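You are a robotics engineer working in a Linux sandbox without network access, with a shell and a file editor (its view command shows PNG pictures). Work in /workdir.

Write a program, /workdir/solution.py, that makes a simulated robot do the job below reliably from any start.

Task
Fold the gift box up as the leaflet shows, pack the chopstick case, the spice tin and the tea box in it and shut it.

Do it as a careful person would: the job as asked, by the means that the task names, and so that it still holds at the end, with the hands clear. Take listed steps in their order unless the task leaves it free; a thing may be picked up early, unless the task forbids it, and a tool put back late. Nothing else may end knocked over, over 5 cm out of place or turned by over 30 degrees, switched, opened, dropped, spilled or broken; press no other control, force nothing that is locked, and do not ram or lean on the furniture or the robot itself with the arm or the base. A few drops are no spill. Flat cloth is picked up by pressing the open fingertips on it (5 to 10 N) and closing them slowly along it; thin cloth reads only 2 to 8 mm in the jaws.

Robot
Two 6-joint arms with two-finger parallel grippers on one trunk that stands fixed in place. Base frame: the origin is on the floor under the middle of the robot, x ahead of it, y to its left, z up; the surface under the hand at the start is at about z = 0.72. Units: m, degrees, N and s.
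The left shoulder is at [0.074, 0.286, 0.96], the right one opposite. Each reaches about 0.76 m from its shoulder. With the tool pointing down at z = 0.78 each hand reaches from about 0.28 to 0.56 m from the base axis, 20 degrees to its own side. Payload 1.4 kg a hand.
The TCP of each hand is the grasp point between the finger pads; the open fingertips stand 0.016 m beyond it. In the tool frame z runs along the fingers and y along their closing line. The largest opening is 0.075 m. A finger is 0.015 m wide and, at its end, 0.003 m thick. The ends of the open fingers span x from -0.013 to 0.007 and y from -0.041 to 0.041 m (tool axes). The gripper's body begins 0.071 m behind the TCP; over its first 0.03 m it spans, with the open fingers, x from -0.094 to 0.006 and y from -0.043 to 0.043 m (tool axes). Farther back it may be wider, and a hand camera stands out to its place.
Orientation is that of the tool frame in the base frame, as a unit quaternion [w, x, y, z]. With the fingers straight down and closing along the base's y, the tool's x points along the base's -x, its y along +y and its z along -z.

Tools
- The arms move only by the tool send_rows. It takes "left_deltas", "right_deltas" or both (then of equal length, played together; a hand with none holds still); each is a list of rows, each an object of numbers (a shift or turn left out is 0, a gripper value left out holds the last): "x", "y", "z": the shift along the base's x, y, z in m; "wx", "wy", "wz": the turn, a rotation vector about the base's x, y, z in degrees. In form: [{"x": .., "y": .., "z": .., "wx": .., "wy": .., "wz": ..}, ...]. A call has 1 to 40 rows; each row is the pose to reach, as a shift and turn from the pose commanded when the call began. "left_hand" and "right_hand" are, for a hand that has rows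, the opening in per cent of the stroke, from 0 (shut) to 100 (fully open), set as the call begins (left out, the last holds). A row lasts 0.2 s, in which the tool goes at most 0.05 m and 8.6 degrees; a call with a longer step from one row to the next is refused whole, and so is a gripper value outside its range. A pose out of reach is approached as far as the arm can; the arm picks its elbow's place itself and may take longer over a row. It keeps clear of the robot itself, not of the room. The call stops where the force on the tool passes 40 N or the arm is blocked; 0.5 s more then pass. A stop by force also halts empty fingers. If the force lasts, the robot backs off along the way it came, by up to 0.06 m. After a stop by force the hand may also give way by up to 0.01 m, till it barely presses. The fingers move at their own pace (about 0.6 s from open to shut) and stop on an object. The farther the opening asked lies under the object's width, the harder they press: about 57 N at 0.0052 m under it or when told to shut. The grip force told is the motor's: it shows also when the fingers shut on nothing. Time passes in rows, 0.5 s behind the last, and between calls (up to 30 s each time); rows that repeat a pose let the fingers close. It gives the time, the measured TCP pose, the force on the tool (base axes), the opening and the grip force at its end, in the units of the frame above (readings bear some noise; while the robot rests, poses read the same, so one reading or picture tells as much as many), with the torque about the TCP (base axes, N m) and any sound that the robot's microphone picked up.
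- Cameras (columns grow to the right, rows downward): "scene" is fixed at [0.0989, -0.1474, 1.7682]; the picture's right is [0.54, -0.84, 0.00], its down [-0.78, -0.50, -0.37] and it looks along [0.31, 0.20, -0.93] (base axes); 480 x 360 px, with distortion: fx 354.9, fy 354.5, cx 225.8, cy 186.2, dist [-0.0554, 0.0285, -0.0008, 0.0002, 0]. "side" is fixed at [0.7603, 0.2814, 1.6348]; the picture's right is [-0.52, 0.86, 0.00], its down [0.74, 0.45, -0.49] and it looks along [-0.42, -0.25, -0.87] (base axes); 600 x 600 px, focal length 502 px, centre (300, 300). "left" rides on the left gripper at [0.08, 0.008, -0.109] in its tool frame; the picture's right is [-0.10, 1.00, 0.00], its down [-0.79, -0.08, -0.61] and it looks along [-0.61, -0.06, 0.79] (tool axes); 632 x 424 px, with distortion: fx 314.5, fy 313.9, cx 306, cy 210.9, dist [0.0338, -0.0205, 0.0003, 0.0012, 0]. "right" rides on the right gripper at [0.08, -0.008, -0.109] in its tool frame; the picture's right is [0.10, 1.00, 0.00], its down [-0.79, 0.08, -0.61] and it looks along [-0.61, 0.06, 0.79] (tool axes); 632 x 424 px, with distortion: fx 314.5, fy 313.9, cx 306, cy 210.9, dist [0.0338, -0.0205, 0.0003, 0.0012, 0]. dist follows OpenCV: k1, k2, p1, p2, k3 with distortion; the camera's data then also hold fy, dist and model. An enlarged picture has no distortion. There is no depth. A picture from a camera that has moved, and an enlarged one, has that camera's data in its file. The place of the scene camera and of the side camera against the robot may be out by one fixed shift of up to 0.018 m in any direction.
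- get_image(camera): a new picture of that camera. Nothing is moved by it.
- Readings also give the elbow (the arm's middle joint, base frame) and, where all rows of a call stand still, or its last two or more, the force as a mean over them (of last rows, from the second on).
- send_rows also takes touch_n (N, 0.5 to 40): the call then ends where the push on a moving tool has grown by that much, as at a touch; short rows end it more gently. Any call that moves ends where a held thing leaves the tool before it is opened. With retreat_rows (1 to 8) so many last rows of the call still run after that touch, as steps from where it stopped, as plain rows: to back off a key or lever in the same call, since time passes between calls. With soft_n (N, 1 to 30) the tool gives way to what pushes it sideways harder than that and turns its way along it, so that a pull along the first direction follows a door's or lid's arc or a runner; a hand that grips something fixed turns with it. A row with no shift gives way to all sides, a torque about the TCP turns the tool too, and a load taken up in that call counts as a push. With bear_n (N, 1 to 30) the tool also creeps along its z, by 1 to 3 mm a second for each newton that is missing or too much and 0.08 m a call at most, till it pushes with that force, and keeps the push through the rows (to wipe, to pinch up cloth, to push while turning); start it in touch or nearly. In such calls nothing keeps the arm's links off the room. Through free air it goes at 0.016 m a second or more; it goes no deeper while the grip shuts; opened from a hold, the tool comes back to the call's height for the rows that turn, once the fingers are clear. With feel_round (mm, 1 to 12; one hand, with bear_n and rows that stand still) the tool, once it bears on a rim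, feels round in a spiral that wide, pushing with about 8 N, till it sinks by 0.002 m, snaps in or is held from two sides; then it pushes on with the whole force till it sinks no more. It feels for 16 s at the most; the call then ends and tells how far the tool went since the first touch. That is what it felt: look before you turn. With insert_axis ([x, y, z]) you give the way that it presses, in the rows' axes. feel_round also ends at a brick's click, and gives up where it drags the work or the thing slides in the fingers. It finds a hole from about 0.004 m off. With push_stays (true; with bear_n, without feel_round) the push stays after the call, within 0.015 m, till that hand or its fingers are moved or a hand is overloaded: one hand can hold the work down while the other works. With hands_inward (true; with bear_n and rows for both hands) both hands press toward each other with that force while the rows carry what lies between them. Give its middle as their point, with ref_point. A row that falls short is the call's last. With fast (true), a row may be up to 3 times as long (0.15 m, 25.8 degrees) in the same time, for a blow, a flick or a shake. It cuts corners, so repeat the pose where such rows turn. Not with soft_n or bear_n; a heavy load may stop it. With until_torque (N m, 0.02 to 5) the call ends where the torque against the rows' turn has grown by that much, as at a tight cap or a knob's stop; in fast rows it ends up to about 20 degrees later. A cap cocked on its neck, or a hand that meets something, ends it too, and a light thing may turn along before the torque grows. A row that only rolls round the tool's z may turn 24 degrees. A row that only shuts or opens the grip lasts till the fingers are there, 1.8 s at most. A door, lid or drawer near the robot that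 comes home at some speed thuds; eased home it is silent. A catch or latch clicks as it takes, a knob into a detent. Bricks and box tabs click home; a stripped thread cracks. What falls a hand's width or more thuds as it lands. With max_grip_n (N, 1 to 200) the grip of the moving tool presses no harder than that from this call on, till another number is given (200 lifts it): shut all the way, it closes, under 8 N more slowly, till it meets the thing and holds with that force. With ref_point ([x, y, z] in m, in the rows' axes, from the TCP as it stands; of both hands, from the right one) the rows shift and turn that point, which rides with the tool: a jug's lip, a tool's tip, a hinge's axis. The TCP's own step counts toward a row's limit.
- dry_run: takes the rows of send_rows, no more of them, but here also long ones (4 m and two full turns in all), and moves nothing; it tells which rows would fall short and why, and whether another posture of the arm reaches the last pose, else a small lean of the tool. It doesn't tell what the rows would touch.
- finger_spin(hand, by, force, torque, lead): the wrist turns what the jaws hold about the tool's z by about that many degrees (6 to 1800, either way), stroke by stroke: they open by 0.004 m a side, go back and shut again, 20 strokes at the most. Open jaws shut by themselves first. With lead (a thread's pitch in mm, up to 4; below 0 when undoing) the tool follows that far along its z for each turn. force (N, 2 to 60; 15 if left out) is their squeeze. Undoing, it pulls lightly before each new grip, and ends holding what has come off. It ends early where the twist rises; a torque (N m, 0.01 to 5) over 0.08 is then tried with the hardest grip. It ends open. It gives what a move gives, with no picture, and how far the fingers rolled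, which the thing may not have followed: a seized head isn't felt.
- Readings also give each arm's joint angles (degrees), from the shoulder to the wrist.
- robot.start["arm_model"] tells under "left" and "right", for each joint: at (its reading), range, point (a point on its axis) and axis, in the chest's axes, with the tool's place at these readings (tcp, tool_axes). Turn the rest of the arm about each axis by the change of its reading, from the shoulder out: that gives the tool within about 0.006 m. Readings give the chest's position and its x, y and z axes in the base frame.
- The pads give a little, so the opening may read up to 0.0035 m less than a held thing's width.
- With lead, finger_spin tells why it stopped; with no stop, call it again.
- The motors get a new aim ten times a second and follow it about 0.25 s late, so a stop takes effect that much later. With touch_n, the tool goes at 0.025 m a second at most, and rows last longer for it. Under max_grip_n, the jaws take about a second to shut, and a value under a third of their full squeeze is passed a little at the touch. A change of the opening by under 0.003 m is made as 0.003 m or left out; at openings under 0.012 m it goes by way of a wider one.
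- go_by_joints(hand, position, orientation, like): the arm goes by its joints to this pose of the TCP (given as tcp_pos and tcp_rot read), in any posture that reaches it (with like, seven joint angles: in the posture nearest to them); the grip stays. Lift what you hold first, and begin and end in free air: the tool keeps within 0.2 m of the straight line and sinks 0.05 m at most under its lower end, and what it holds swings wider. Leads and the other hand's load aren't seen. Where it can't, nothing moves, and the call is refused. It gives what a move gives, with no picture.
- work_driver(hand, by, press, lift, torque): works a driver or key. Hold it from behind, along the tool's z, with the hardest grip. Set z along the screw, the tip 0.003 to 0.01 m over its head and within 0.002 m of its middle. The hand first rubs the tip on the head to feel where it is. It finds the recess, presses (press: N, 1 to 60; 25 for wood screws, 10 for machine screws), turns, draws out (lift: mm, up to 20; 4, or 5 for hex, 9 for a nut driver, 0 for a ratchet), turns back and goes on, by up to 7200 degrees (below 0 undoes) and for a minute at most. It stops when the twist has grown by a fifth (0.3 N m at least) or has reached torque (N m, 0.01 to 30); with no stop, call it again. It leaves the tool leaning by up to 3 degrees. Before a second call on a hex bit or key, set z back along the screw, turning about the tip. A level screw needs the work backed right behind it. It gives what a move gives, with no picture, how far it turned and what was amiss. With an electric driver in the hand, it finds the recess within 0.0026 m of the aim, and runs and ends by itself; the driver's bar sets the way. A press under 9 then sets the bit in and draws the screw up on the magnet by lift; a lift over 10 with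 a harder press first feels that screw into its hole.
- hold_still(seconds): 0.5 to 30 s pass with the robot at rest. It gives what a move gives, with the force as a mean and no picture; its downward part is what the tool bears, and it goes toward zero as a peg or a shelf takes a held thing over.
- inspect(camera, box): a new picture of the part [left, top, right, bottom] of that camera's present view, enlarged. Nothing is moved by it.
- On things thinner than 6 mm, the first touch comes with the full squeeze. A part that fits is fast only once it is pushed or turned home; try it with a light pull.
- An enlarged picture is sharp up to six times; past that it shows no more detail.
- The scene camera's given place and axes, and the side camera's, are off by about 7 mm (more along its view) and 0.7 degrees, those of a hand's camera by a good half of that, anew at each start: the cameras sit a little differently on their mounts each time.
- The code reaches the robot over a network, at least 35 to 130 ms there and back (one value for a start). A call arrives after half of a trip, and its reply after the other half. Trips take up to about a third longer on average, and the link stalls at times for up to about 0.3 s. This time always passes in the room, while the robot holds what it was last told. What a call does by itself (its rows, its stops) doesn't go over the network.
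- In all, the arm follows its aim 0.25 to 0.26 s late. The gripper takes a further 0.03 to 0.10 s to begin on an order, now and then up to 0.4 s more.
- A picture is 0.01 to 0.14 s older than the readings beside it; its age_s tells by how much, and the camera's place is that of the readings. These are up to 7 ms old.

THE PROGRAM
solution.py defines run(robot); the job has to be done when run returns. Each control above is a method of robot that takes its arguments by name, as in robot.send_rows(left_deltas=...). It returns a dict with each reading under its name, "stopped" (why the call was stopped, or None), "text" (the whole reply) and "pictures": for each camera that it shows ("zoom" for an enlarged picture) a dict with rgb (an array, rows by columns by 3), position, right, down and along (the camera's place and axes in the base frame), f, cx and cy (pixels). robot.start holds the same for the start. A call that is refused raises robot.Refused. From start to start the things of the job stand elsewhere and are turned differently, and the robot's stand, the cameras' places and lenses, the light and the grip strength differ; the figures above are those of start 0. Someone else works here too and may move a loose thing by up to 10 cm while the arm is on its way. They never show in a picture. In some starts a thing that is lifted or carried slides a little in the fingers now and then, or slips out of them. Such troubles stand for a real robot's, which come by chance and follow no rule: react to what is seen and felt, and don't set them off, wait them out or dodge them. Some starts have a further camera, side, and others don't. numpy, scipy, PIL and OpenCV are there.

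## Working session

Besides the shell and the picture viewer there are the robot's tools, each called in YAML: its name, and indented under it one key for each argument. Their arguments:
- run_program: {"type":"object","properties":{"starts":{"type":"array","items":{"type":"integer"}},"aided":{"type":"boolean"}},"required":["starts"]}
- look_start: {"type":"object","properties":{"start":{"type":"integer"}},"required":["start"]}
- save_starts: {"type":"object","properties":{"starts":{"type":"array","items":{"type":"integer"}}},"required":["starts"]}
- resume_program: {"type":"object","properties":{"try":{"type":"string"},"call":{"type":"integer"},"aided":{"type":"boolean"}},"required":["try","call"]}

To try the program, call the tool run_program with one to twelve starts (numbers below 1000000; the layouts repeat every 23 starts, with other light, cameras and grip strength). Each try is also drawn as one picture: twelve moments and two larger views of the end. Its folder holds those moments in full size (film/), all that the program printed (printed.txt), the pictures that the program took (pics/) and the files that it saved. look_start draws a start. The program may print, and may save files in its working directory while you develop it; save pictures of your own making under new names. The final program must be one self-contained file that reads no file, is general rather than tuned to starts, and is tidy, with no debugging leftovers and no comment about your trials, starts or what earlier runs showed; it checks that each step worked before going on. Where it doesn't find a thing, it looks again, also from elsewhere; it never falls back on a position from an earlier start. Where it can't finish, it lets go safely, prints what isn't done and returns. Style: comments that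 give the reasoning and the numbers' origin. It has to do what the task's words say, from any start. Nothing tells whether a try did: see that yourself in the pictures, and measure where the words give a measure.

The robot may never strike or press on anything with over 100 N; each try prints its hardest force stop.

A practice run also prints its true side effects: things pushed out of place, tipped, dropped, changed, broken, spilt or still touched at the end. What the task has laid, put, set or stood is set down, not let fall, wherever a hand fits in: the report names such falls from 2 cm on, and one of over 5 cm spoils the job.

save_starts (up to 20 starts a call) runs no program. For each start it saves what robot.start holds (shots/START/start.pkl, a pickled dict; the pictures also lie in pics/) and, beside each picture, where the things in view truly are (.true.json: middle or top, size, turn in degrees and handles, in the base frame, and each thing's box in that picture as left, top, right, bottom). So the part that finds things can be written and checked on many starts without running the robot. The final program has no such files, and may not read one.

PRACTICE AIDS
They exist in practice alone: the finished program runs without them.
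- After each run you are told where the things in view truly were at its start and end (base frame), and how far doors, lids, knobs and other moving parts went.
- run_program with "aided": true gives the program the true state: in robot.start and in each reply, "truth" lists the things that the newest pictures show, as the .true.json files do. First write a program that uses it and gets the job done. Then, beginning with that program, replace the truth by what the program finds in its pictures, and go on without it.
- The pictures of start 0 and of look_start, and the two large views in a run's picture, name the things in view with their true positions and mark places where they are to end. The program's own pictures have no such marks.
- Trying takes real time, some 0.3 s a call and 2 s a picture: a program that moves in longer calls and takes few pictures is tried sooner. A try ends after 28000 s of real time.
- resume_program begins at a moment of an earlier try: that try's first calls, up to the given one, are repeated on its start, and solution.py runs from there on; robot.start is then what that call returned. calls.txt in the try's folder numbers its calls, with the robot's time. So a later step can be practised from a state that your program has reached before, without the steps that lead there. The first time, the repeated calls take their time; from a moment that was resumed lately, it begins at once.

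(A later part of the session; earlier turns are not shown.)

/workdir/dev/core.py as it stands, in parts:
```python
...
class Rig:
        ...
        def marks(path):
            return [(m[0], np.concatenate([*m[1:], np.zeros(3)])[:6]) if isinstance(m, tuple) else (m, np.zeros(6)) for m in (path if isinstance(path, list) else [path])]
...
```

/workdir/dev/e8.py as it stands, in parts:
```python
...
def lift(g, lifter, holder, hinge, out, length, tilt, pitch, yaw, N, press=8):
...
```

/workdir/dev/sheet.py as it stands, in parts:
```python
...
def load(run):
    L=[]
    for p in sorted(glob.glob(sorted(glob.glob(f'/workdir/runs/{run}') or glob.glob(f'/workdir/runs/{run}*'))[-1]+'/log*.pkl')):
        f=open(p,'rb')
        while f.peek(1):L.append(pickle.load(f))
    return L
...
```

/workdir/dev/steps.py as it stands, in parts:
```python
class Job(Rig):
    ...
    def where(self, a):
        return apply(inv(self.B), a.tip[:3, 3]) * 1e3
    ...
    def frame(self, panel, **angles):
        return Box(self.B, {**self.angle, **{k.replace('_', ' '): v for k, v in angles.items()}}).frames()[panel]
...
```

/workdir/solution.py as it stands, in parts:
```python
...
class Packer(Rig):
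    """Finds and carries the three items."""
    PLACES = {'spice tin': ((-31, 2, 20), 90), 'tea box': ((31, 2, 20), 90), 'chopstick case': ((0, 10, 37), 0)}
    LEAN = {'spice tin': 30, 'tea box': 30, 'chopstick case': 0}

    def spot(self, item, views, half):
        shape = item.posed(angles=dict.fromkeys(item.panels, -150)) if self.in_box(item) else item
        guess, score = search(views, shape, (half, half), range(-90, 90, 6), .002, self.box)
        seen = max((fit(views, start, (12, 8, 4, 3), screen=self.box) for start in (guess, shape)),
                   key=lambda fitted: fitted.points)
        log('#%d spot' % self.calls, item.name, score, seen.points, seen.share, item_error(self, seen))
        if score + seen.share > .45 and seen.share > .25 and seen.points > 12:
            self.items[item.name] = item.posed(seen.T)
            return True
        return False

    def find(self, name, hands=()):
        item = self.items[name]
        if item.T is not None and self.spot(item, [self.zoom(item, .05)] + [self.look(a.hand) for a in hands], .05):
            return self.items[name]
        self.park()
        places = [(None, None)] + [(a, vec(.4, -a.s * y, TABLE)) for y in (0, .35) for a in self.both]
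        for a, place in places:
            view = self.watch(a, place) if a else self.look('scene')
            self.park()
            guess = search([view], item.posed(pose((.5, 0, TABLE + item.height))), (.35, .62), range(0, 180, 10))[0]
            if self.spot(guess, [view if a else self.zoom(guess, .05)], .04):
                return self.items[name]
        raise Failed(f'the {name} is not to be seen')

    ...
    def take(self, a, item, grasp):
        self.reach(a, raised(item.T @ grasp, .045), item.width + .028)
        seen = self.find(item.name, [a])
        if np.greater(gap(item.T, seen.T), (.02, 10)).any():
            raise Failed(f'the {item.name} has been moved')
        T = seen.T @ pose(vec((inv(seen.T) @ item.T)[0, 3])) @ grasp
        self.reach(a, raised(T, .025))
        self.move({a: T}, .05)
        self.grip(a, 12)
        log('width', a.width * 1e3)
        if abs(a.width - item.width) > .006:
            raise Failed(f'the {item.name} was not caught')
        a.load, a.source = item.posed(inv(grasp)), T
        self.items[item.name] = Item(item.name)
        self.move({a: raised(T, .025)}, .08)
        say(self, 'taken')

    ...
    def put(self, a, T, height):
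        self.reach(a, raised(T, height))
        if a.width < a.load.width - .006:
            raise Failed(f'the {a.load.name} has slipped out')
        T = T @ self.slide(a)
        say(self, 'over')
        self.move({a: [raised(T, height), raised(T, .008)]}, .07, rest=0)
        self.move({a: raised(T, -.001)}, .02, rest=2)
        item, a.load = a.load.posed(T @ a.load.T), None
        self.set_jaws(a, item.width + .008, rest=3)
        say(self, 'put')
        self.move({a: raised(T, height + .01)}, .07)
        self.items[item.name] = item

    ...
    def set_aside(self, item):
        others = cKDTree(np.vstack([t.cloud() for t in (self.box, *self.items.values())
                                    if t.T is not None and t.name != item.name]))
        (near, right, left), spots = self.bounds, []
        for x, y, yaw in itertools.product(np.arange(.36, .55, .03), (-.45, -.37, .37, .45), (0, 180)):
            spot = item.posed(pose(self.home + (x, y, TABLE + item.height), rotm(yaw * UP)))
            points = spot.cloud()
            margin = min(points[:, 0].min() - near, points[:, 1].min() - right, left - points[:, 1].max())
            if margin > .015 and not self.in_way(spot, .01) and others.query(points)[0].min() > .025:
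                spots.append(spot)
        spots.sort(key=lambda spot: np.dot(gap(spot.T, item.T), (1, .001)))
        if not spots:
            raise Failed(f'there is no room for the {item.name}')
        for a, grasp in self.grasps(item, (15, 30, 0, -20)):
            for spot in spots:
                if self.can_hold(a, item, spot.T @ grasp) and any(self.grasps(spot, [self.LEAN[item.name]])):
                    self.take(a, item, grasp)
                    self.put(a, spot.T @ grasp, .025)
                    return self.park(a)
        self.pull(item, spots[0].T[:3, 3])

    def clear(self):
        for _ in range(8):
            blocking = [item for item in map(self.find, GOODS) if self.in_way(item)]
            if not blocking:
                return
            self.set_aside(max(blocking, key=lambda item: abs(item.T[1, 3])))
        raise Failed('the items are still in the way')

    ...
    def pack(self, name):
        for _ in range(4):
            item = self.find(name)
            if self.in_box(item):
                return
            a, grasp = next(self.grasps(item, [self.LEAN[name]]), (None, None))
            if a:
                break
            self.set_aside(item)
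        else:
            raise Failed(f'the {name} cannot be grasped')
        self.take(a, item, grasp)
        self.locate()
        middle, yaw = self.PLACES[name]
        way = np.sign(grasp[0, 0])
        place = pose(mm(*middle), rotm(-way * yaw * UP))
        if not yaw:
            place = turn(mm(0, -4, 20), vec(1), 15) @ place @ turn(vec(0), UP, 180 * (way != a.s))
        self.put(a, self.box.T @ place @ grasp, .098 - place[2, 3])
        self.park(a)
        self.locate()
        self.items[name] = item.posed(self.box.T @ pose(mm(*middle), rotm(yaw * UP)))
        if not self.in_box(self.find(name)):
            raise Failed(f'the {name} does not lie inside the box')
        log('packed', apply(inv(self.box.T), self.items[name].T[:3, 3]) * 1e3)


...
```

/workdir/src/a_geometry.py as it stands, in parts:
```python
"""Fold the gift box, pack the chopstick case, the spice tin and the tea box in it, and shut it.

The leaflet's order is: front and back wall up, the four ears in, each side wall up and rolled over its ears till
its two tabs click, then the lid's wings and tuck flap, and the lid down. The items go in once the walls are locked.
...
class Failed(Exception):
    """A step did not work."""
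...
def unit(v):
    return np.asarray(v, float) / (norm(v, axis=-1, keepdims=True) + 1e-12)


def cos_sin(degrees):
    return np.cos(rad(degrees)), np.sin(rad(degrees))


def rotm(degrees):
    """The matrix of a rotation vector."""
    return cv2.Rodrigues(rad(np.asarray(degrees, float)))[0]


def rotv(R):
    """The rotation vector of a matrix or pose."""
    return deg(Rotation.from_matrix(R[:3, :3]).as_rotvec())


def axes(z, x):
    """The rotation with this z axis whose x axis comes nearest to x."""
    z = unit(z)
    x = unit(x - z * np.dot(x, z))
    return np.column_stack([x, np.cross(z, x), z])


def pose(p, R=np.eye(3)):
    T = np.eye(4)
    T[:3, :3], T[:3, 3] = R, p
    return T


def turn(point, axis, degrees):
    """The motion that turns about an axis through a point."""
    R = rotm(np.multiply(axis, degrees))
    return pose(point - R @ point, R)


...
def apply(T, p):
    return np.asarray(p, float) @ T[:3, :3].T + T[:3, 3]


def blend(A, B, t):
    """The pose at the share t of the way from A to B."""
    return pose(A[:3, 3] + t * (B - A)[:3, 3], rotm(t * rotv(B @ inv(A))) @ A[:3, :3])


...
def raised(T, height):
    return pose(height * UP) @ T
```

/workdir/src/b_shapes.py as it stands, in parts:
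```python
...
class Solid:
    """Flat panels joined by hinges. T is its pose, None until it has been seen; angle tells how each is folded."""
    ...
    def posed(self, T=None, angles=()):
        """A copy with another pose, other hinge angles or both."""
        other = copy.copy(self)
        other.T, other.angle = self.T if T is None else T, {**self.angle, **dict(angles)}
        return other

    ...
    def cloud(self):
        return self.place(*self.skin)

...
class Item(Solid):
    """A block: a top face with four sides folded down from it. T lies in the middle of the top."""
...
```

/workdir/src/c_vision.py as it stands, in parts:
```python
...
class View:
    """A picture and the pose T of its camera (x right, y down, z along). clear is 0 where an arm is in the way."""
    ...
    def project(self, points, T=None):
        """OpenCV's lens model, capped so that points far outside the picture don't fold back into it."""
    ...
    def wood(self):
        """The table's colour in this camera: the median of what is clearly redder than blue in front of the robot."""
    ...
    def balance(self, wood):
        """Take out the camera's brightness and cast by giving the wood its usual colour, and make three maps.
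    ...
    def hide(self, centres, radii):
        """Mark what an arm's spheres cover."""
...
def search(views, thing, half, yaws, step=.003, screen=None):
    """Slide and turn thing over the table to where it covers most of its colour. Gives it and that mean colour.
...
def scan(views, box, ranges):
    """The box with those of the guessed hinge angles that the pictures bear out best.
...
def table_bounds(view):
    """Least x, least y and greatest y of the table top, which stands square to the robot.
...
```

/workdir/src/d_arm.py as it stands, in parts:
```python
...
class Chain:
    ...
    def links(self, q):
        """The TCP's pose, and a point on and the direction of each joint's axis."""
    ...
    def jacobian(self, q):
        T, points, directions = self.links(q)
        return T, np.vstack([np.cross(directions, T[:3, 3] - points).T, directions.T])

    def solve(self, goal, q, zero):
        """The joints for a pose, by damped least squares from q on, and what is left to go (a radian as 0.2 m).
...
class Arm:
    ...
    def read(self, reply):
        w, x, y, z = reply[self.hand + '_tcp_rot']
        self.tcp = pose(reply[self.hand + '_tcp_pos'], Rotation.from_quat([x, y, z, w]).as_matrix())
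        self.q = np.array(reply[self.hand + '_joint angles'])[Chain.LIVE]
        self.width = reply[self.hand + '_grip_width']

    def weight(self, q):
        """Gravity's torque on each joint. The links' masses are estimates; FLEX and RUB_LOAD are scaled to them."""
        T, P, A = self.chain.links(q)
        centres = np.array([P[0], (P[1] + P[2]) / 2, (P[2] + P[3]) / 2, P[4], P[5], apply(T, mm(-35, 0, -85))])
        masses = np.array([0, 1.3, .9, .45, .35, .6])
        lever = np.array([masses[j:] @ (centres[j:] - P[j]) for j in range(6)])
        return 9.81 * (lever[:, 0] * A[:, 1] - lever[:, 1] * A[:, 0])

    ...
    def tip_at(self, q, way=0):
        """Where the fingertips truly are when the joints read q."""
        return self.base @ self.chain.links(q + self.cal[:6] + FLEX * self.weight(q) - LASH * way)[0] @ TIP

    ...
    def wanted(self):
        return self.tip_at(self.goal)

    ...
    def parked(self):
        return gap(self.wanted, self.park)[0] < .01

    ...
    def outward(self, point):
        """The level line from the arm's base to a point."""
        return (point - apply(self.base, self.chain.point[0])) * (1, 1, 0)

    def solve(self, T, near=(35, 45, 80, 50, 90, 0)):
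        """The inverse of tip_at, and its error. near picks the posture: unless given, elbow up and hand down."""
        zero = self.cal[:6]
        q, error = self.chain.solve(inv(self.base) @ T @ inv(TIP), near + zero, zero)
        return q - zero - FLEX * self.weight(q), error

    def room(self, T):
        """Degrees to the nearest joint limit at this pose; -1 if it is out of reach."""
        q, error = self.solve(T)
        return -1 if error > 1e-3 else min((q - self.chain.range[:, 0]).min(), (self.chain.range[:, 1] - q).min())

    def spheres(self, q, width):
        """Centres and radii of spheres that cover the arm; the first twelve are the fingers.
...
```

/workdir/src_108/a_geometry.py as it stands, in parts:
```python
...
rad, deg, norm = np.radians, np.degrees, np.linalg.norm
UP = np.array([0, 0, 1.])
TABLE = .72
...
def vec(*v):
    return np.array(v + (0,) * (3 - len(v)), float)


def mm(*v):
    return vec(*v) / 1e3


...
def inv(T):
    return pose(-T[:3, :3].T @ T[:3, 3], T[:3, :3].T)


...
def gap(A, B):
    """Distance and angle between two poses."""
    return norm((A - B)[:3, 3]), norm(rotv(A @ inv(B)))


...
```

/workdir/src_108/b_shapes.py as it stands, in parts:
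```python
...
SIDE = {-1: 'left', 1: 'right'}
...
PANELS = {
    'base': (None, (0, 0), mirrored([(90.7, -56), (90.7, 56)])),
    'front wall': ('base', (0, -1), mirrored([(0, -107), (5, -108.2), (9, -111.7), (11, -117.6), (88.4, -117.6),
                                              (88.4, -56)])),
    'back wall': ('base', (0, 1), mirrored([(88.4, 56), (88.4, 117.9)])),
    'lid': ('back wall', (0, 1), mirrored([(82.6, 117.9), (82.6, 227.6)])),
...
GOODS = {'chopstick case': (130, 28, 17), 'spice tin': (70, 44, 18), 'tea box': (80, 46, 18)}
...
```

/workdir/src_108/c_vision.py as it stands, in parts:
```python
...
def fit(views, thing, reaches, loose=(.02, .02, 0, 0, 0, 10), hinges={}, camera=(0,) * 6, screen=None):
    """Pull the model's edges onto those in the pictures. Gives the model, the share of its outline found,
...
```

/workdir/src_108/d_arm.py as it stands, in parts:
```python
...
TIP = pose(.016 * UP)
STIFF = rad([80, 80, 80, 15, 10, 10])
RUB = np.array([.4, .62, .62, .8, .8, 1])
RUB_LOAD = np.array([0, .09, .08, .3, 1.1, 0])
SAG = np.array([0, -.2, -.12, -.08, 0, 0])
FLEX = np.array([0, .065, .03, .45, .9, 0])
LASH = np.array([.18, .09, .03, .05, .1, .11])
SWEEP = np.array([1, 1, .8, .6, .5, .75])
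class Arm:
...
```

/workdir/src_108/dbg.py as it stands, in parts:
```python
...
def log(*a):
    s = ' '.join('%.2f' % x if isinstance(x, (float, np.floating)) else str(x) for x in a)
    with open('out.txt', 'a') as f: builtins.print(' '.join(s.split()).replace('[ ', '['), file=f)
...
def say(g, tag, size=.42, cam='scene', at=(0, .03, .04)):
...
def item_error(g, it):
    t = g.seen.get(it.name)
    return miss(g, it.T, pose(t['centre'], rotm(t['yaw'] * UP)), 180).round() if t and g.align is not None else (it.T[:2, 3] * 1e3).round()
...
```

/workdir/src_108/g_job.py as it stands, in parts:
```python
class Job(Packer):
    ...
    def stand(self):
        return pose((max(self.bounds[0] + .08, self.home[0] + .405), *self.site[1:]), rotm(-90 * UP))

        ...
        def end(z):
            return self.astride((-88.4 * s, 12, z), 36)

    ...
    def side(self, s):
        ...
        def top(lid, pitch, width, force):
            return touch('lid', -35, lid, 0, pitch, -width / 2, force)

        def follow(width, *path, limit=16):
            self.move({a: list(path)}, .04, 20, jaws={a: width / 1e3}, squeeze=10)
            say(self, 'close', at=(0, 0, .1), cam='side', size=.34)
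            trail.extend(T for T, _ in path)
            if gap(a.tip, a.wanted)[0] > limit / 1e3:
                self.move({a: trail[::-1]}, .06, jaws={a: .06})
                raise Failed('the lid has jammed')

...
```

```bash
cd /workdir; cat > src/e_rig.py <<'E'
# --------------------------------------------------------------------------------------------- both arms and cameras

class Mover:
    """Moves both arms among the things on the table."""

    def __init__(self, robot):
        self.robot = robot
        self.arm = {s: Arm(robot.start, s) for s in SIDE}
        self.both = tuple(self.arm.values())
        self.box = Solid('gift box', PANELS, CARD, 0.)
        self.items = {name: Item(name) for name in GOODS}
        self.heard = []   # the sounds that the microphone has picked up
        self.moving = []  # the arms that moved last

    def call(self, control, **arguments):
        """Call one of the robot's controls, and take in its readings."""
        try:
            reply = getattr(self.robot, control)(**arguments)
        except self.robot.Refused as refusal:
            raise Failed(str(refusal)) from refusal
        self.heard += re.findall(r'\w+', ' '.join(re.findall(r'heard:(.*)', reply['text'])))
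        if 'left_tcp_pos' in reply:
            for a in self.both:
                a.read(reply)
        return reply

    def move(self, paths, speed=.18, spin=40, jaws=(), rest=1, squeeze=None):
        """Take each arm in paths straight through its marks, the arms in step with each other.

        A mark is a pose, or a tuple of a pose, the force to exert there and perhaps a torque; a path is a mark or a
        list of them. speed and spin are per second, and forces change by 25 N a second at most. jaws gives arms'
        openings, squeeze limits their grip, and the last pose is held for rest rows more.
        """
        marks, self.moving = {}, list(paths)
        for a, path in paths.items():
            path = [m if isinstance(m, tuple) else (m,) for m in (path if isinstance(path, list) else [path])]
            marks[a] = [(a.wanted, a.force)] + [(T, np.concatenate([*load, np.zeros(6)])[:6]) for T, *load in path]
        steps = {a: [] for a in paths}
        for i in range(max(map(len, marks.values())) - 1):
            legs = {a: (m + m[-1:] * (i + 1))[i:i + 2] for a, m in marks.items()}
            longest = np.max([(*gap(A, B), norm(G - F)) for (A, F), (B, G) in legs.values()], 0)
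            count = max(1, int(np.ceil(max(longest / (speed, spin, 25)) / .2)))  # a row lasts 0.2 s
            for a, ((A, F), (B, G)) in legs.items():
                steps[a] += [(blend(A, B, t), F + t * (G - F)) for t in np.arange(1, count + 1) / count]
        rows, ends = {a: [] for a in paths}, {}
        for a in paths:
            q, way = a.goal, a.way
            stuck = q if a.force.any() else a.q - LASH * way
            for T, F in steps[a]:
                q, error = a.solve(T, q)
                if error > 3e-3:
                    raise Failed(f'the {a.hand} hand cannot reach')
                # Each joint's command leads by its share of the force, and by its friction in the sense that it
                # moves. Moves no larger than the backlash don't count as a change of sense.
                going = abs(q - stuck) > .12
                way, stuck = np.where(going, np.sign(q - stuck), way), np.where(going, q, stuck)
                wrench = np.r_[F[:3], F[3:] + np.cross(T[:3, :3] @ TIP[:3, 3], F[:3])]
                lead = a.chain.jacobian(q)[1].T @ wrench / STIFF + way * (RUB + RUB_LOAD * abs(a.weight(q)) + LASH)
                rows[a].append(a.chain.links(q + SAG + lead)[0])
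            rows[a] += rows[a][-1:] * rest
            ends[a] = q, way, F
        for a in paths:
            a.goal, a.way, a.force = ends[a]
        options = {a.hand + '_hand': float(np.clip(width / STROKE * 100, 0, 100)) for a, width in dict(jaws).items()}
        self.play(rows, dict(options, max_grip_n=squeeze) if squeeze else options)

    def play(self, rows, options):
        """Send each arm's TCP poses, within the limits of send_rows: 40 rows a call, 0.05 m and 8.6 degrees a row."""
        count = max(map(len, rows.values()))
        # An arm that only presses repeats its command, so that it keeps its force.
        rows = {a: rows.get(a, [a.sent] * count) for a in self.both if a in rows or a.force.any()}
        queue = [[a.sent for a in rows]]
        for row in zip(*rows.values()):
            last = queue[-1]
            parts = int(np.max([np.divide(gap(A, B), (.049, 8.4)) for A, B in zip(last, row)])) + 1
            queue += [[blend(A, B, (i + 1) / parts) for A, B in zip(last, row)] for i in range(parts)]
        batch = dict(zip(rows, zip(*queue[1:41])))
        keys = 'x', 'y', 'z', 'wx', 'wy', 'wz'
        reply = self.call('send_rows', **options, **{
            a.hand + '_deltas': [dict(zip(keys, np.r_[(T - a.sent)[:3, 3], rotv(T @ inv(a.sent))].tolist()))
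                                 for T in poses] for a, poses in batch.items()})
        stopped, done = reply['stopped'], 40
        for a in self.both:  # a stop sets both hands' commands to where they are
            a.sent = a.tcp if stopped else batch.get(a, [a.sent])[-1]
        if stopped and 'held thing left' in stopped and not any(a.load for a in rows):
            # Nothing is carried, so a panel has only slid out from between the fingers: go on from that row.
            row = re.search(r'row (\d+)', stopped)
            done = int(row[1]) if row else done
        elif stopped or 'out of reach' in reply['text']:
            for a in self.both:
                a.sent, a.goal, a.force = a.tcp, a.q, np.zeros(6)
            raise Failed(stopped or 'a hand fell short')
        if queue[done + 1:]:
            self.play(dict(zip(rows, map(list, zip(*queue[done + 1:])))), options)

    @staticmethod
    def confirm(a, limit):
        """A fingertip that stays over so many mm from its aim has jammed on something, or slipped off it.

        The arm gives about 4 mm to a newton, so the limit stands for the force that a step may need.
        """
        if gap(a.tip, a.wanted)[0] > limit / 1e3:
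            raise Failed(f'the {a.hand} hand is off its path')

    def set_jaws(self, a, width, squeeze=None, rest=2):
        self.move({a: (a.wanted, a.force)}, jaws={a: width}, squeeze=squeeze, rest=rest)

    def grip(self, a, squeeze):
        """Shut the jaws, and wait till they stand."""
        for _ in range(8):
            width = a.width
            self.set_jaws(a, 0, squeeze)
            if a.width > width - .0005:
                return

    def rise(self, a, height):
        """Stop pressing, and go straight to this height over the table."""
        self.move({a: [a.wanted, raised(a.wanted, TABLE + height - a.wanted[2, 3])]})

    def gauge(self, a, width, ignore=None):
        """A function of the joints: the arm's distance to the things, the table, the trunk and the other arm."""
        other = self.arm[-a.s]
        others, sizes = other.spheres(other.q, other.width)
        things = [t for t in (self.box, *self.items.values()) if t.T is not None and t.name != ignore]
        tree = cKDTree(np.vstack([t.cloud() for t in things] + [vec(0)]))
        beam, half = apply(a.base, (0, 0, .855)), (.18, .42, .035)  # the trunk's cross beam, under the shoulders

        def clearance(q):
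            P, r = a.spheres(q, width)
            if a.load:
                ends = np.outer(np.linspace(-.5, .5, 5), vec(a.load.length - a.load.width))
                P, r = np.vstack([P, apply(a.tip_at(q) @ a.load.T, ends)]), np.r_[r, [.03] * 5]
            to_trunk = norm(np.maximum(abs(P - beam) - half, 0), axis=1)
            to_other = (norm(P[:, None] - others, axis=2) - sizes).min(1)
            return np.array([(tree.query(P)[0] - r).min(), (P[:, 2] - r).min() - TABLE,
                             (to_trunk - r).min() - .005, (to_other - r)[12:].min() - .02])

        return clearance

    def reach(self, a, goal, width=None):
        """Go to a pose round all obstacles: the shortest free way through a random web of postures."""
        if a.room(goal) < 0:
            raise Failed(f'the {a.hand} hand cannot reach')
        clearance, other = self.gauge(a, max(a.width, width or 0)), self.arm[-a.s]
        nodes, random = [a.goal, a.solve(goal)[0]], np.random.default_rng(0)
        to_things, _, _, to_other = clearance(nodes[1])
        if to_things < -.009:  # more than the spheres stand out from the hand
            raise Failed(f'something is in the way of the {a.hand} hand')
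        if to_other < .01 and not other.force.any() and not other.parked:
            self.park(other)
            return self.reach(a, goal, width)
        ends = [(q, clearance(q) - .003) for q in nodes]

        def free(q):
            """18 mm, which covers the arm's lag. The ends may be closer, if each degree from them gains a mm."""
            need = np.min([least + max(0, norm((q - end) * SWEEP) - 4) / 1e3 for end, least in ends], 0)
            return (clearance(q) >= np.minimum(need, .018)).all()

        nodes += [a.solve(raised(T, up) @ pose(-back * UP))[0] for T in (a.wanted, goal)
                  for up, back in ((.04, 0), (.09, 0), (0, .05), (.05, .05))] + [a.solve(a.park)[0]]
        for i, j in random.integers(len(nodes), size=(60, 2)):
            q = nodes[i] + random.uniform() * (nodes[j] - nodes[i]) + random.normal(0, (14, 12, 12, 20, 20, 35))
            nodes.append(np.clip(q, *(a.chain.range + (4, -4)).T))
        heap, seen = [(0, 0, 0, [a.goal])], set()
        while heap:  # Dijkstra's method; a leg is checked, every 2 degrees, only when its turn comes
            cost, i, _, path = heapq.heappop(heap)
            leg = np.linspace(nodes[i], path[-1], int(abs((nodes[i] - path[-1]) * SWEEP).max() / 2) + 1, False)
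            if i in seen or not all(map(free, leg)):
                continue
            seen.add(i)
            path = path + [*leg[::3][::-1]]
            if i == 1:
                return self.move({a: [a.tip_at(q) for q in path[2:-1]] + [goal]}, .2,
                                 jaws={} if width is None else {a: width})
            for j in set(range(len(nodes))) - seen:
                heapq.heappush(heap, (cost + norm((nodes[j] - nodes[i]) * SWEEP) + 3, j, i, path))
        raise Failed(f'the {a.hand} hand finds no free way')

    def park(self, *arms):
        for a in arms or self.both:
            if not a.parked:
                self.reach(a, a.park)


class Rig(Mover):
    """Brings the cameras and the arms into one frame, and keeps track of the box."""

    def __init__(self, robot):
        super().__init__(robot)
        self.scene = View(robot.start['pictures']['scene'])
        self.skew = np.eye(4)  # corrects the scene camera's given pose
        self.wood = {}         # the table's colour in each camera
        self.bounds = None     # see table_bounds
        self.locked = set()    # the sides whose tabs have clicked
        self.doubts = []       # for each group of hinges worked on since the last look, the angles they may have now

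    @property
    def home(self):
        """Where the robot stands in the common frame."""
        return mm(*np.mean([a.cal[6:8] for a in self.both], 0))

    @property
    def site(self):
        """Where the flat box is worked on: amid both hands' reach, and with its base and walls on the table."""
        return vec(max(self.home[0] + .385, self.bounds[0] + .1), self.home[1], TABLE)

    def view(self, camera, reply):
        view = View(next(iter(reply['pictures'].values())))
        view.T = next((a.tip @ a.eye for a in self.both if a.hand == camera), self.skew @ view.T)
        if camera not in self.wood:
            self.wood[camera] = view.wood()
        view.balance(self.wood[camera])
        for a in self.both:
            view.hide(*a.spheres(a.q, a.width))
        return view

    def look(self, camera):
        return self.view(camera, self.call('get_image', camera=camera))

    def zoom(self, thing, margin):
        """The scene camera's enlarged picture of a thing and so much around it; 60 pixels are the sixfold limit."""
        points = np.vstack([thing.cloud() + margin * vec(*cos_sin(angle)) for angle in range(0, 360, 45)])
        pixels = self.scene.project(apply(inv(self.skew), points))
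        low = np.clip(pixels.min(0), 0, self.scene.size - 60)
        box = np.r_[low, np.clip(pixels.max(0), low + 60, self.scene.size)]
        return self.view('scene', self.call('inspect', camera='scene', box=box.astype(int).tolist()))

    def watch(self, a, point, sideways=False):
        """A hand camera's picture from 0.32 m, with the point 18 degrees off the tool's axis: above the fingers."""
        out = unit(a.outward(point))
        for slope in .3, .5, .8, 1.2:
            R = axes(slope * out - UP, vec(0, -a.s) if sideways else -out)
            T = pose(point - R @ (vec(-.1, 0, .3) + a.mount[:3, 3]), R)
            if a.room(T) > 8 and self.gauge(a, 0)(a.solve(T)[0])[:3].min() > .02:
                self.reach(a, T, 0)
                break
        view = self.look(a.hand)
        self.park(a)
        return view

    def find_blank(self):
        """Find the flat box, if need be with the hands' cameras too. Its known size and flatness then give the scene
        camera's height and tilt. Where that camera sees it fixes the common frame."""
        self.move({a: a.park for a in self.both})
        views, middle = [self.look('scene')], vec(.45, 0, TABLE)
        self.bounds = table_bounds(views[0])
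        for a in None, *self.both:
            if a:
                views.append(self.watch(a, middle))
            box = search(views, self.box.posed(pose(middle)), (.25, .35), range(0, 360, 5), .005)[0]
            view = self.zoom(box, .03)
            given = inv(self.skew) @ view.T
            box = fit([view], box, (20, 12, 6, 4, 3, 3), camera=(.012,) * 3 + (.7,) * 3)
            if box.share >= .4:
                self.box, self.skew = box, view.T @ inv(given)
                return
        raise Failed('the flat box is not in view')

    def sight(self, a):
        """Find from the flat box's outline where the hand's camera is, and refit the arm's errors.

        For the first two sights the hand may be some degrees out, so these begin with a wide search.
        """
        view, wide = self.look(a.hand), len(a.sights) < 2
        if wide:
            view.T = self.box.T @ inv(search([view], self.box, (.08, .08), range(-12, 13, 3))[0].T) @ view.T
        box = fit([view], self.box, (40, 30) * wide + (25, 15, 8, 4, 3, 3), (0,) * 6, camera=(.05,) * 3 + (15,) * 3)
        log('sight', box.points, box.share)
        if box.points > 70 and box.share > .5:
            # The joints' play adds some tenths of a mm and a tenth of a degree to the picture's own error.
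            doubt = np.linalg.inv(box.information) + np.diag([.0004] * 3 + [.12] * 3) ** 2
            a.sights.append((a.q + FLEX * a.weight(a.q) - LASH * a.way, view.T,
                             np.linalg.cholesky(np.linalg.inv(doubt)).T))
            a.calibrate()

    def calibrate(self, a):
        """Sight the flat box from eight postures as unlike as can be: 48 numbers for the arm's 18 errors.

        It holds only if six sights agree and the box has lain still meanwhile.
        """
        random = np.random.default_rng(0)
        for _ in range(4):
            before, middle = self.box.T, apply(self.box.T, mm(0, 50))
            a.sights, poses, clearance = [], [], self.gauge(a, 0)
            for _ in range(2000):  # hands that point down, ahead and inward, as they will at work
                c, s = cos_sin(random.uniform(-40, 140))
                R = axes((random.uniform(-.4, .9), a.s * random.uniform(-.3, 1.1), -1), (-c, -a.s * s, 0))
                gaze = R @ (-.4, 0, .9)
                eye = middle + vec(*random.uniform(-.06, .06, 2)) - gaze * random.uniform(.22, .3)
                T = pose(eye - R @ a.mount[:3, 3], R)
                if gaze[2] < -.6 and T[1, 3] * a.s < .1 and T[0, 3] < .5 and a.room(T) > 12:
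                    q = a.solve(T)[0]
                    if clearance(q).min() > .05:
                        poses.append((T, q))
                if len(poses) == 40:
                    break
            else:
                raise Failed(f'the {a.hand} hand cannot get a view of the box')
            tour = [min(poses, key=lambda p: abs(p[1] - a.q).sum())]
            while len(tour) < 8:
                tour.append(max(poses, key=lambda p: min(norm(p[1] - q) for _, q in tour)))
            while tour:
                tour.sort(key=lambda p: -abs(p[1] - a.q).max())
                T = tour.pop()[0]
                if a.room(T) > 4:
                    self.reach(a, T, 0)
                    self.sight(a)
            self.park(a)
            self.study()
            moved, turned = gap(before, self.box.T)
            log('cal', a.hand, a.cal, a.calibrate(), moved * 1e3, turned)
            if moved < .002 and turned < 1 and (a.calibrate() < 8).sum() >= 6:
                return
            a.cal = a.GUESS.copy()
        raise Failed(f'the {a.hand} arm could not be calibrated')

    def fitted(self, box, views, hinges=()):
        """Fit the box's place, these hinges and those of the big panels that have left the table and can sway."""
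        walls = () if self.locked else ('front wall', 'back wall')
        swaying = [name for name in (*walls, 'lid', 'tuck flap') if box.angle[name] and name not in hinges]
        return fit(views, box, (24, 16, 10, 6, 4, 3), hinges=(*swaying, *hinges))

    def locate(self, hinges=(), views=()):
        """Find the box again near where it was. Where the arms hide most of it, their own cameras help.

        A true fit finds most of the outline and a false one little of it, so 40 per cent tells them apart.
        """
        box = self.fitted(self.box, views or [self.zoom(self.box, .04)], hinges)
        if box.points < 100 and not views:
            views = [self.zoom(self.box, .04)] + [self.look(a.hand) for a in self.both if not a.parked]
            box = max(box, self.fitted(self.box, views), key=lambda seen: seen.points * (seen.share >= .4))
        if box.share < .4 or box.points < 40:
            raise Failed('the box is not where and as it should be')
        self.box = box

    def resolve(self, views):
        """Settle the doubts about the hinges."""
        self.box = self.fitted(self.box, views)
        for ranges in self.doubts:
            self.box = scan(views, self.box, ranges)
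        self.locate([name for ranges in self.doubts for name in ranges], views)
        self.doubts = []

    def study(self):
        """Look at the box with the hands parked. If it is gone or in doubt, look from either side as well.

        From the sides the box stands against bare wood. The search covers the 10 cm by which it may have been moved.
        """
        self.park()
        if not self.doubts:
            with contextlib.suppress(Failed):
                return self.locate()
        views, around = [self.zoom(self.box, .14)], ((.13, .13), range(-48, 49, 4))
        for a in self.both:
            points = search(views, self.box, *around)[0].cloud()
            views.append(self.watch(a, (points.min(0) + points.max(0)) / 2, sideways=True))
        guesses = self.box, search(views, self.box, *around)[0]
        self.box = max((self.fitted(box, views) for box in guesses), key=lambda seen: seen.points)
        self.resolve(views[1:] + [self.zoom(self.box, .04)])

    def recheck(self):
        """The box may have been moved while a hand was on its way. Up to 8 mm the hand's last stretch can follow."""
        before = self.box.T
        self.locate()
        if np.greater(gap(before, self.box.T), (.008, 3)).any():
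            raise Failed('the box has been moved')
E
cat > src/f_goods.py <<'E'


# --------------------------------------------------------------------------------------------------------- the items

class Packer(Rig):
    """Finds and carries the three items."""
    # The middle of each item's top in the box, in mm, and its turn. All in one layer they would leave no room for
    # the fingers, so the tin and the tea box lie side by side and the case across them, 25 mm under the rim.
    PLACES = {'spice tin': ((-31, 2, 20), 90), 'tea box': ((31, 2, 20), 90), 'chopstick case': ((0, 10, 37), 0)}
    # By so much the hand leans along the item as it packs it, which keeps the wrist off the upright lid.
    LEAN = {'spice tin': 30, 'tea box': 30, 'chopstick case': 0}

    def spot(self, item, views, half):
        """Look for an item up to half from its pose, and note where it is. Tells whether it was seen."""
        # In the box its sides are too dark to show, so they are folded away under its top.
        shape = item.posed(angles=dict.fromkeys(item.panels, -150)) if self.in_box(item) else item
        guess, score = search(views, shape, (half, half), range(-90, 90, 6), .002, self.box)
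        # Glare can lead the search astray, so the fit also begins from the old pose.
        seen = max((fit(views, first, (12, 8, 4, 3), screen=self.box) for first in (guess, shape)),
                   key=lambda fitted: fitted.points)
        log('#%d spot' % self.calls, item.name, score, seen.points, seen.share, item_error(self, seen))
        # Anything else has a score below 0; 12 points are 5 cm of edge, more than any one end.
        if score + seen.share > .45 and seen.share > .25 and seen.points > 12:
            self.items[item.name] = item.posed(seen.T)
            return True
        return False

    def find(self, name, hands=()):
        """Look where the item was last seen, then over the whole table, then from either hand at two places."""
        item = self.items[name]
        if item.T is not None and self.spot(item, [self.zoom(item, .05)] + [self.look(a.hand) for a in hands], .05):
            return self.items[name]
        self.park()
        anywhere = item.posed(pose((.5, 0, TABLE + item.height)))
        for a, place in [(None, None)] + [(a, vec(.4, -a.s * y, TABLE)) for y in (0, .35) for a in self.both]:
            view = self.watch(a, place) if a else self.look('scene')
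            guess = search([view], anywhere, (.35, .62), range(0, 180, 10))[0]
            if self.spot(guess, [view if a else self.zoom(guess, .05)], .04):
                return self.items[name]
        raise Failed(f'the {name} is not to be seen')

    def can_hold(self, a, item, T):
        return (min(a.room(T), a.room(raised(T, .05))) > 4
                and self.gauge(a, item.width + .028, item.name)(a.solve(T)[0])[[0, 2]].min() > -.002)

    def grasps(self, item, leans):
        """The arms that can take an item across its width, the nearer first, each with its pose in the item's frame.

        The fingertips end 4 mm over the table, and their pads' middle lies 2 mm off the tool's axis.
        """
        for lean in leans:
            options = [(a, pose((.004 - item.height) * UP, axes(-UP, vec(way)) @ rotm((0, -lean, 0))) @ pose(mm(2)))
                       for a in self.both for way in (1, -1)]
            options.sort(key=lambda o: 300 * norm(o[0].outward(item.T[:3, 3])) - o[0].room(item.T @ o[1]))
            yield from ((a, grasp) for a, grasp in options if self.can_hold(a, item, item.T @ grasp))

    def take(self, a, item, grasp):
        """Hover with 14 mm to spare at each finger, look again, and lift. 12 N carry it and don't crush a carton."""
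        self.reach(a, raised(item.T @ grasp, .045), item.width + .028)
        seen = self.find(item.name, [a])
        if np.greater(gap(item.T, seen.T), (.02, 10)).any():
            raise Failed(f'the {item.name} has been moved')
        # The hand's camera looks along the item, so it corrects only the turn and the place across it.
        T = seen.T @ pose(vec((inv(seen.T) @ item.T)[0, 3])) @ grasp
        self.reach(a, raised(T, .025))
        self.move({a: T}, .05)
        self.grip(a, 12)
        log('width', a.width * 1e3)
        if abs(a.width - item.width) > .006:
            raise Failed(f'the {item.name} was not caught')
        a.load, a.source = item.posed(inv(grasp)), T
        self.items[item.name] = Item(item.name)
        self.move({a: raised(T, .025)}, .08)
        say(self, 'taken')

    def slide(self, a):
        """See how far the load has slid lengthwise in the jaws. Gives the hand's shift that makes up for it."""
        views, before = [self.look(a.hand)], a.load.T
        held = a.load.posed(a.tip @ before)
        seen = fit(views, search(views, held, (.024, .024), [0], .002)[0], (12, 8, 4), (.01, .002, .004, 0, 6, 2))
        log('slide', seen.points, seen.share, (inv(held.T) @ seen.T)[:3, 3] * 1e3, rotv(inv(held.T) @ seen.T))
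        if seen.share > .4:  # the walls leave the hand 15 mm to shift in
            a.load = a.load.posed(before @ pose(vec(np.clip((inv(held.T) @ seen.T)[0, 3], -.015, .015))))
        return before @ inv(a.load.T)

    def put(self, a, T, height):
        """Set the load down from this height over the hand's pose T, and open by only 4 mm a side."""
        self.reach(a, raised(T, height))
        if not a.laden:
            raise Failed(f'the {a.load.name} has slipped out')
        T = T @ self.slide(a)
        say(self, 'over')
        self.move({a: [raised(T, height), raised(T, .008)]}, .07, rest=0)
        self.move({a: raised(T, -.001)}, .02, rest=2)
        item, a.load = a.load.posed(T @ a.load.T), None
        self.set_jaws(a, item.width + .008, rest=3)
        say(self, 'put')
        self.move({a: raised(T, height + .01)}, .07)
        self.items[item.name] = item

    def pull(self, item, goal):
        """Draw an item that no hand can grasp toward goal, under the shut fingertips: 5 N down and 3 N along."""
        p = item.T[:3, 3]
        a = min(self.both, key=lambda arm: norm(arm.outward(p)))
        out, way = unit(a.outward(p)), unit(goal - p)
        options = [pose(p, axes(lean * out - UP, -out)) for lean in (.1, .4, .6, .8, 1)]
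        T = next((T for T in options if a.room(raised(T, .03)) > 4), options[-1])
        self.reach(a, raised(T, .025), 0)
        if norm(self.find(item.name, [a]).T[:3, 3] - p) < .008:
            shift, force = pose(way * min(norm(goal - p), .15)), 3 * way - 5 * UP
            self.move({a: [T, (T, -5 * UP)]}, .03)
            self.move({a: [(T, force), (shift @ T, force), shift @ T, raised(shift @ T, .04)]}, .06)
            self.items[item.name] = item.posed(shift @ item.T)
            say(self, 'pulled')
        self.park(a)

    def in_way(self, item, spare=0):
        """Whether it lies where the hands will fold, or within the flat box's half diagonal of its way to the site."""
        points = item.cloud()
        near = (abs(points[:, 1] - self.site[1]) < .335) & (points[:, 0] < self.site[0] + .13)
        if self.box.angle['back wall'] > 45:
            return near.any()
        track = np.linspace(apply(self.box.T, mm(0, 45)), self.site, 8)
        return near.any() or norm(points[:, None] - track, axis=2).min() < .255 + spare

    def set_aside(self, item):
        """Bring an item to the nearest free spot beside the work from which it can be packed later."""
        others = cKDTree(np.vstack([t.cloud() for t in (self.box, *self.items.values())
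                                    if t.T is not None and t.name != item.name]))
        (near, right, left), spots = self.bounds, []
        for x, y, yaw in itertools.product(np.arange(.36, .55, .03), (-.45, -.37, .37, .45), (0, 180)):
            spot = item.posed(pose(self.home + (x, y, TABLE + item.height), rotm(yaw * UP)))
            points = spot.cloud()
            margin = min(points[:, 0].min() - near, points[:, 1].min() - right, left - points[:, 1].max())
            if margin > .015 and not self.in_way(spot, .01) and others.query(points)[0].min() > .025:
                spots.append(spot)
        spots.sort(key=lambda there: np.dot(gap(there.T, item.T), (1, .001)))
        if not spots:
            raise Failed(f'there is no room for the {item.name}')
        for a, grasp in self.grasps(item, (15, 30, 0, -20)):
            for spot in spots:
                if self.can_hold(a, item, spot.T @ grasp) and any(self.grasps(spot, [self.LEAN[item.name]])):
                    self.take(a, item, grasp)
                    self.put(a, spot.T @ grasp, .025)
                    return self.park(a)
        self.pull(item, spots[0].T[:3, 3])

    def clear(self):
        """Set aside what is in the way of the folding, the outermost first."""
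        for _ in range(8):
            blocking = [item for item in map(self.find, GOODS) if self.in_way(item)]
            if not blocking:
                return
            self.set_aside(max(blocking, key=lambda item: abs(item.T[1, 3])))
        raise Failed('the items are still in the way')

    def in_box(self, item):
        return len(self.locked) == 2 and (abs(apply(inv(self.box.T), item.T[:3, 3])) < mm(80, 50, 60)).all()

    def pack(self, name):
        """Lay an item in its place in the box, and see that it lies there."""
        for _ in range(4):
            item = self.find(name)
            if self.in_box(item):
                return
            a, grasp = next(self.grasps(item, [self.LEAN[name]]), (None, None))
            if a:
                break
            self.set_aside(item)
        else:
            raise Failed(f'the {name} cannot be grasped')
        self.take(a, item, grasp)
        self.locate()
        middle, yaw = self.PLACES[name]
        way = np.sign(grasp[0, 0])
        place = pose(mm(*middle), rotm(-way * yaw * UP))
        if not yaw:  # the case lies along the lid, so it is rolled with the hand, about its lower front edge
            place = turn(mm(0, -4, 20), vec(1), 15) @ place @ turn(vec(0), UP, 180 * (way != a.s))
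        self.put(a, self.box.T @ place @ grasp, .098 - place[2, 3])  # its underside passes 18 mm over the rim
        self.park(a)
        self.locate()
        self.items[name] = item.posed(self.box.T @ pose(mm(*middle), rotm(yaw * UP)))
        if not self.in_box(self.find(name)):
            raise Failed(f'the {name} does not lie inside the box')
        log('packed', apply(inv(self.box.T), self.items[name].T[:3, 3]) * 1e3)
E
```

```text
(no output)
```

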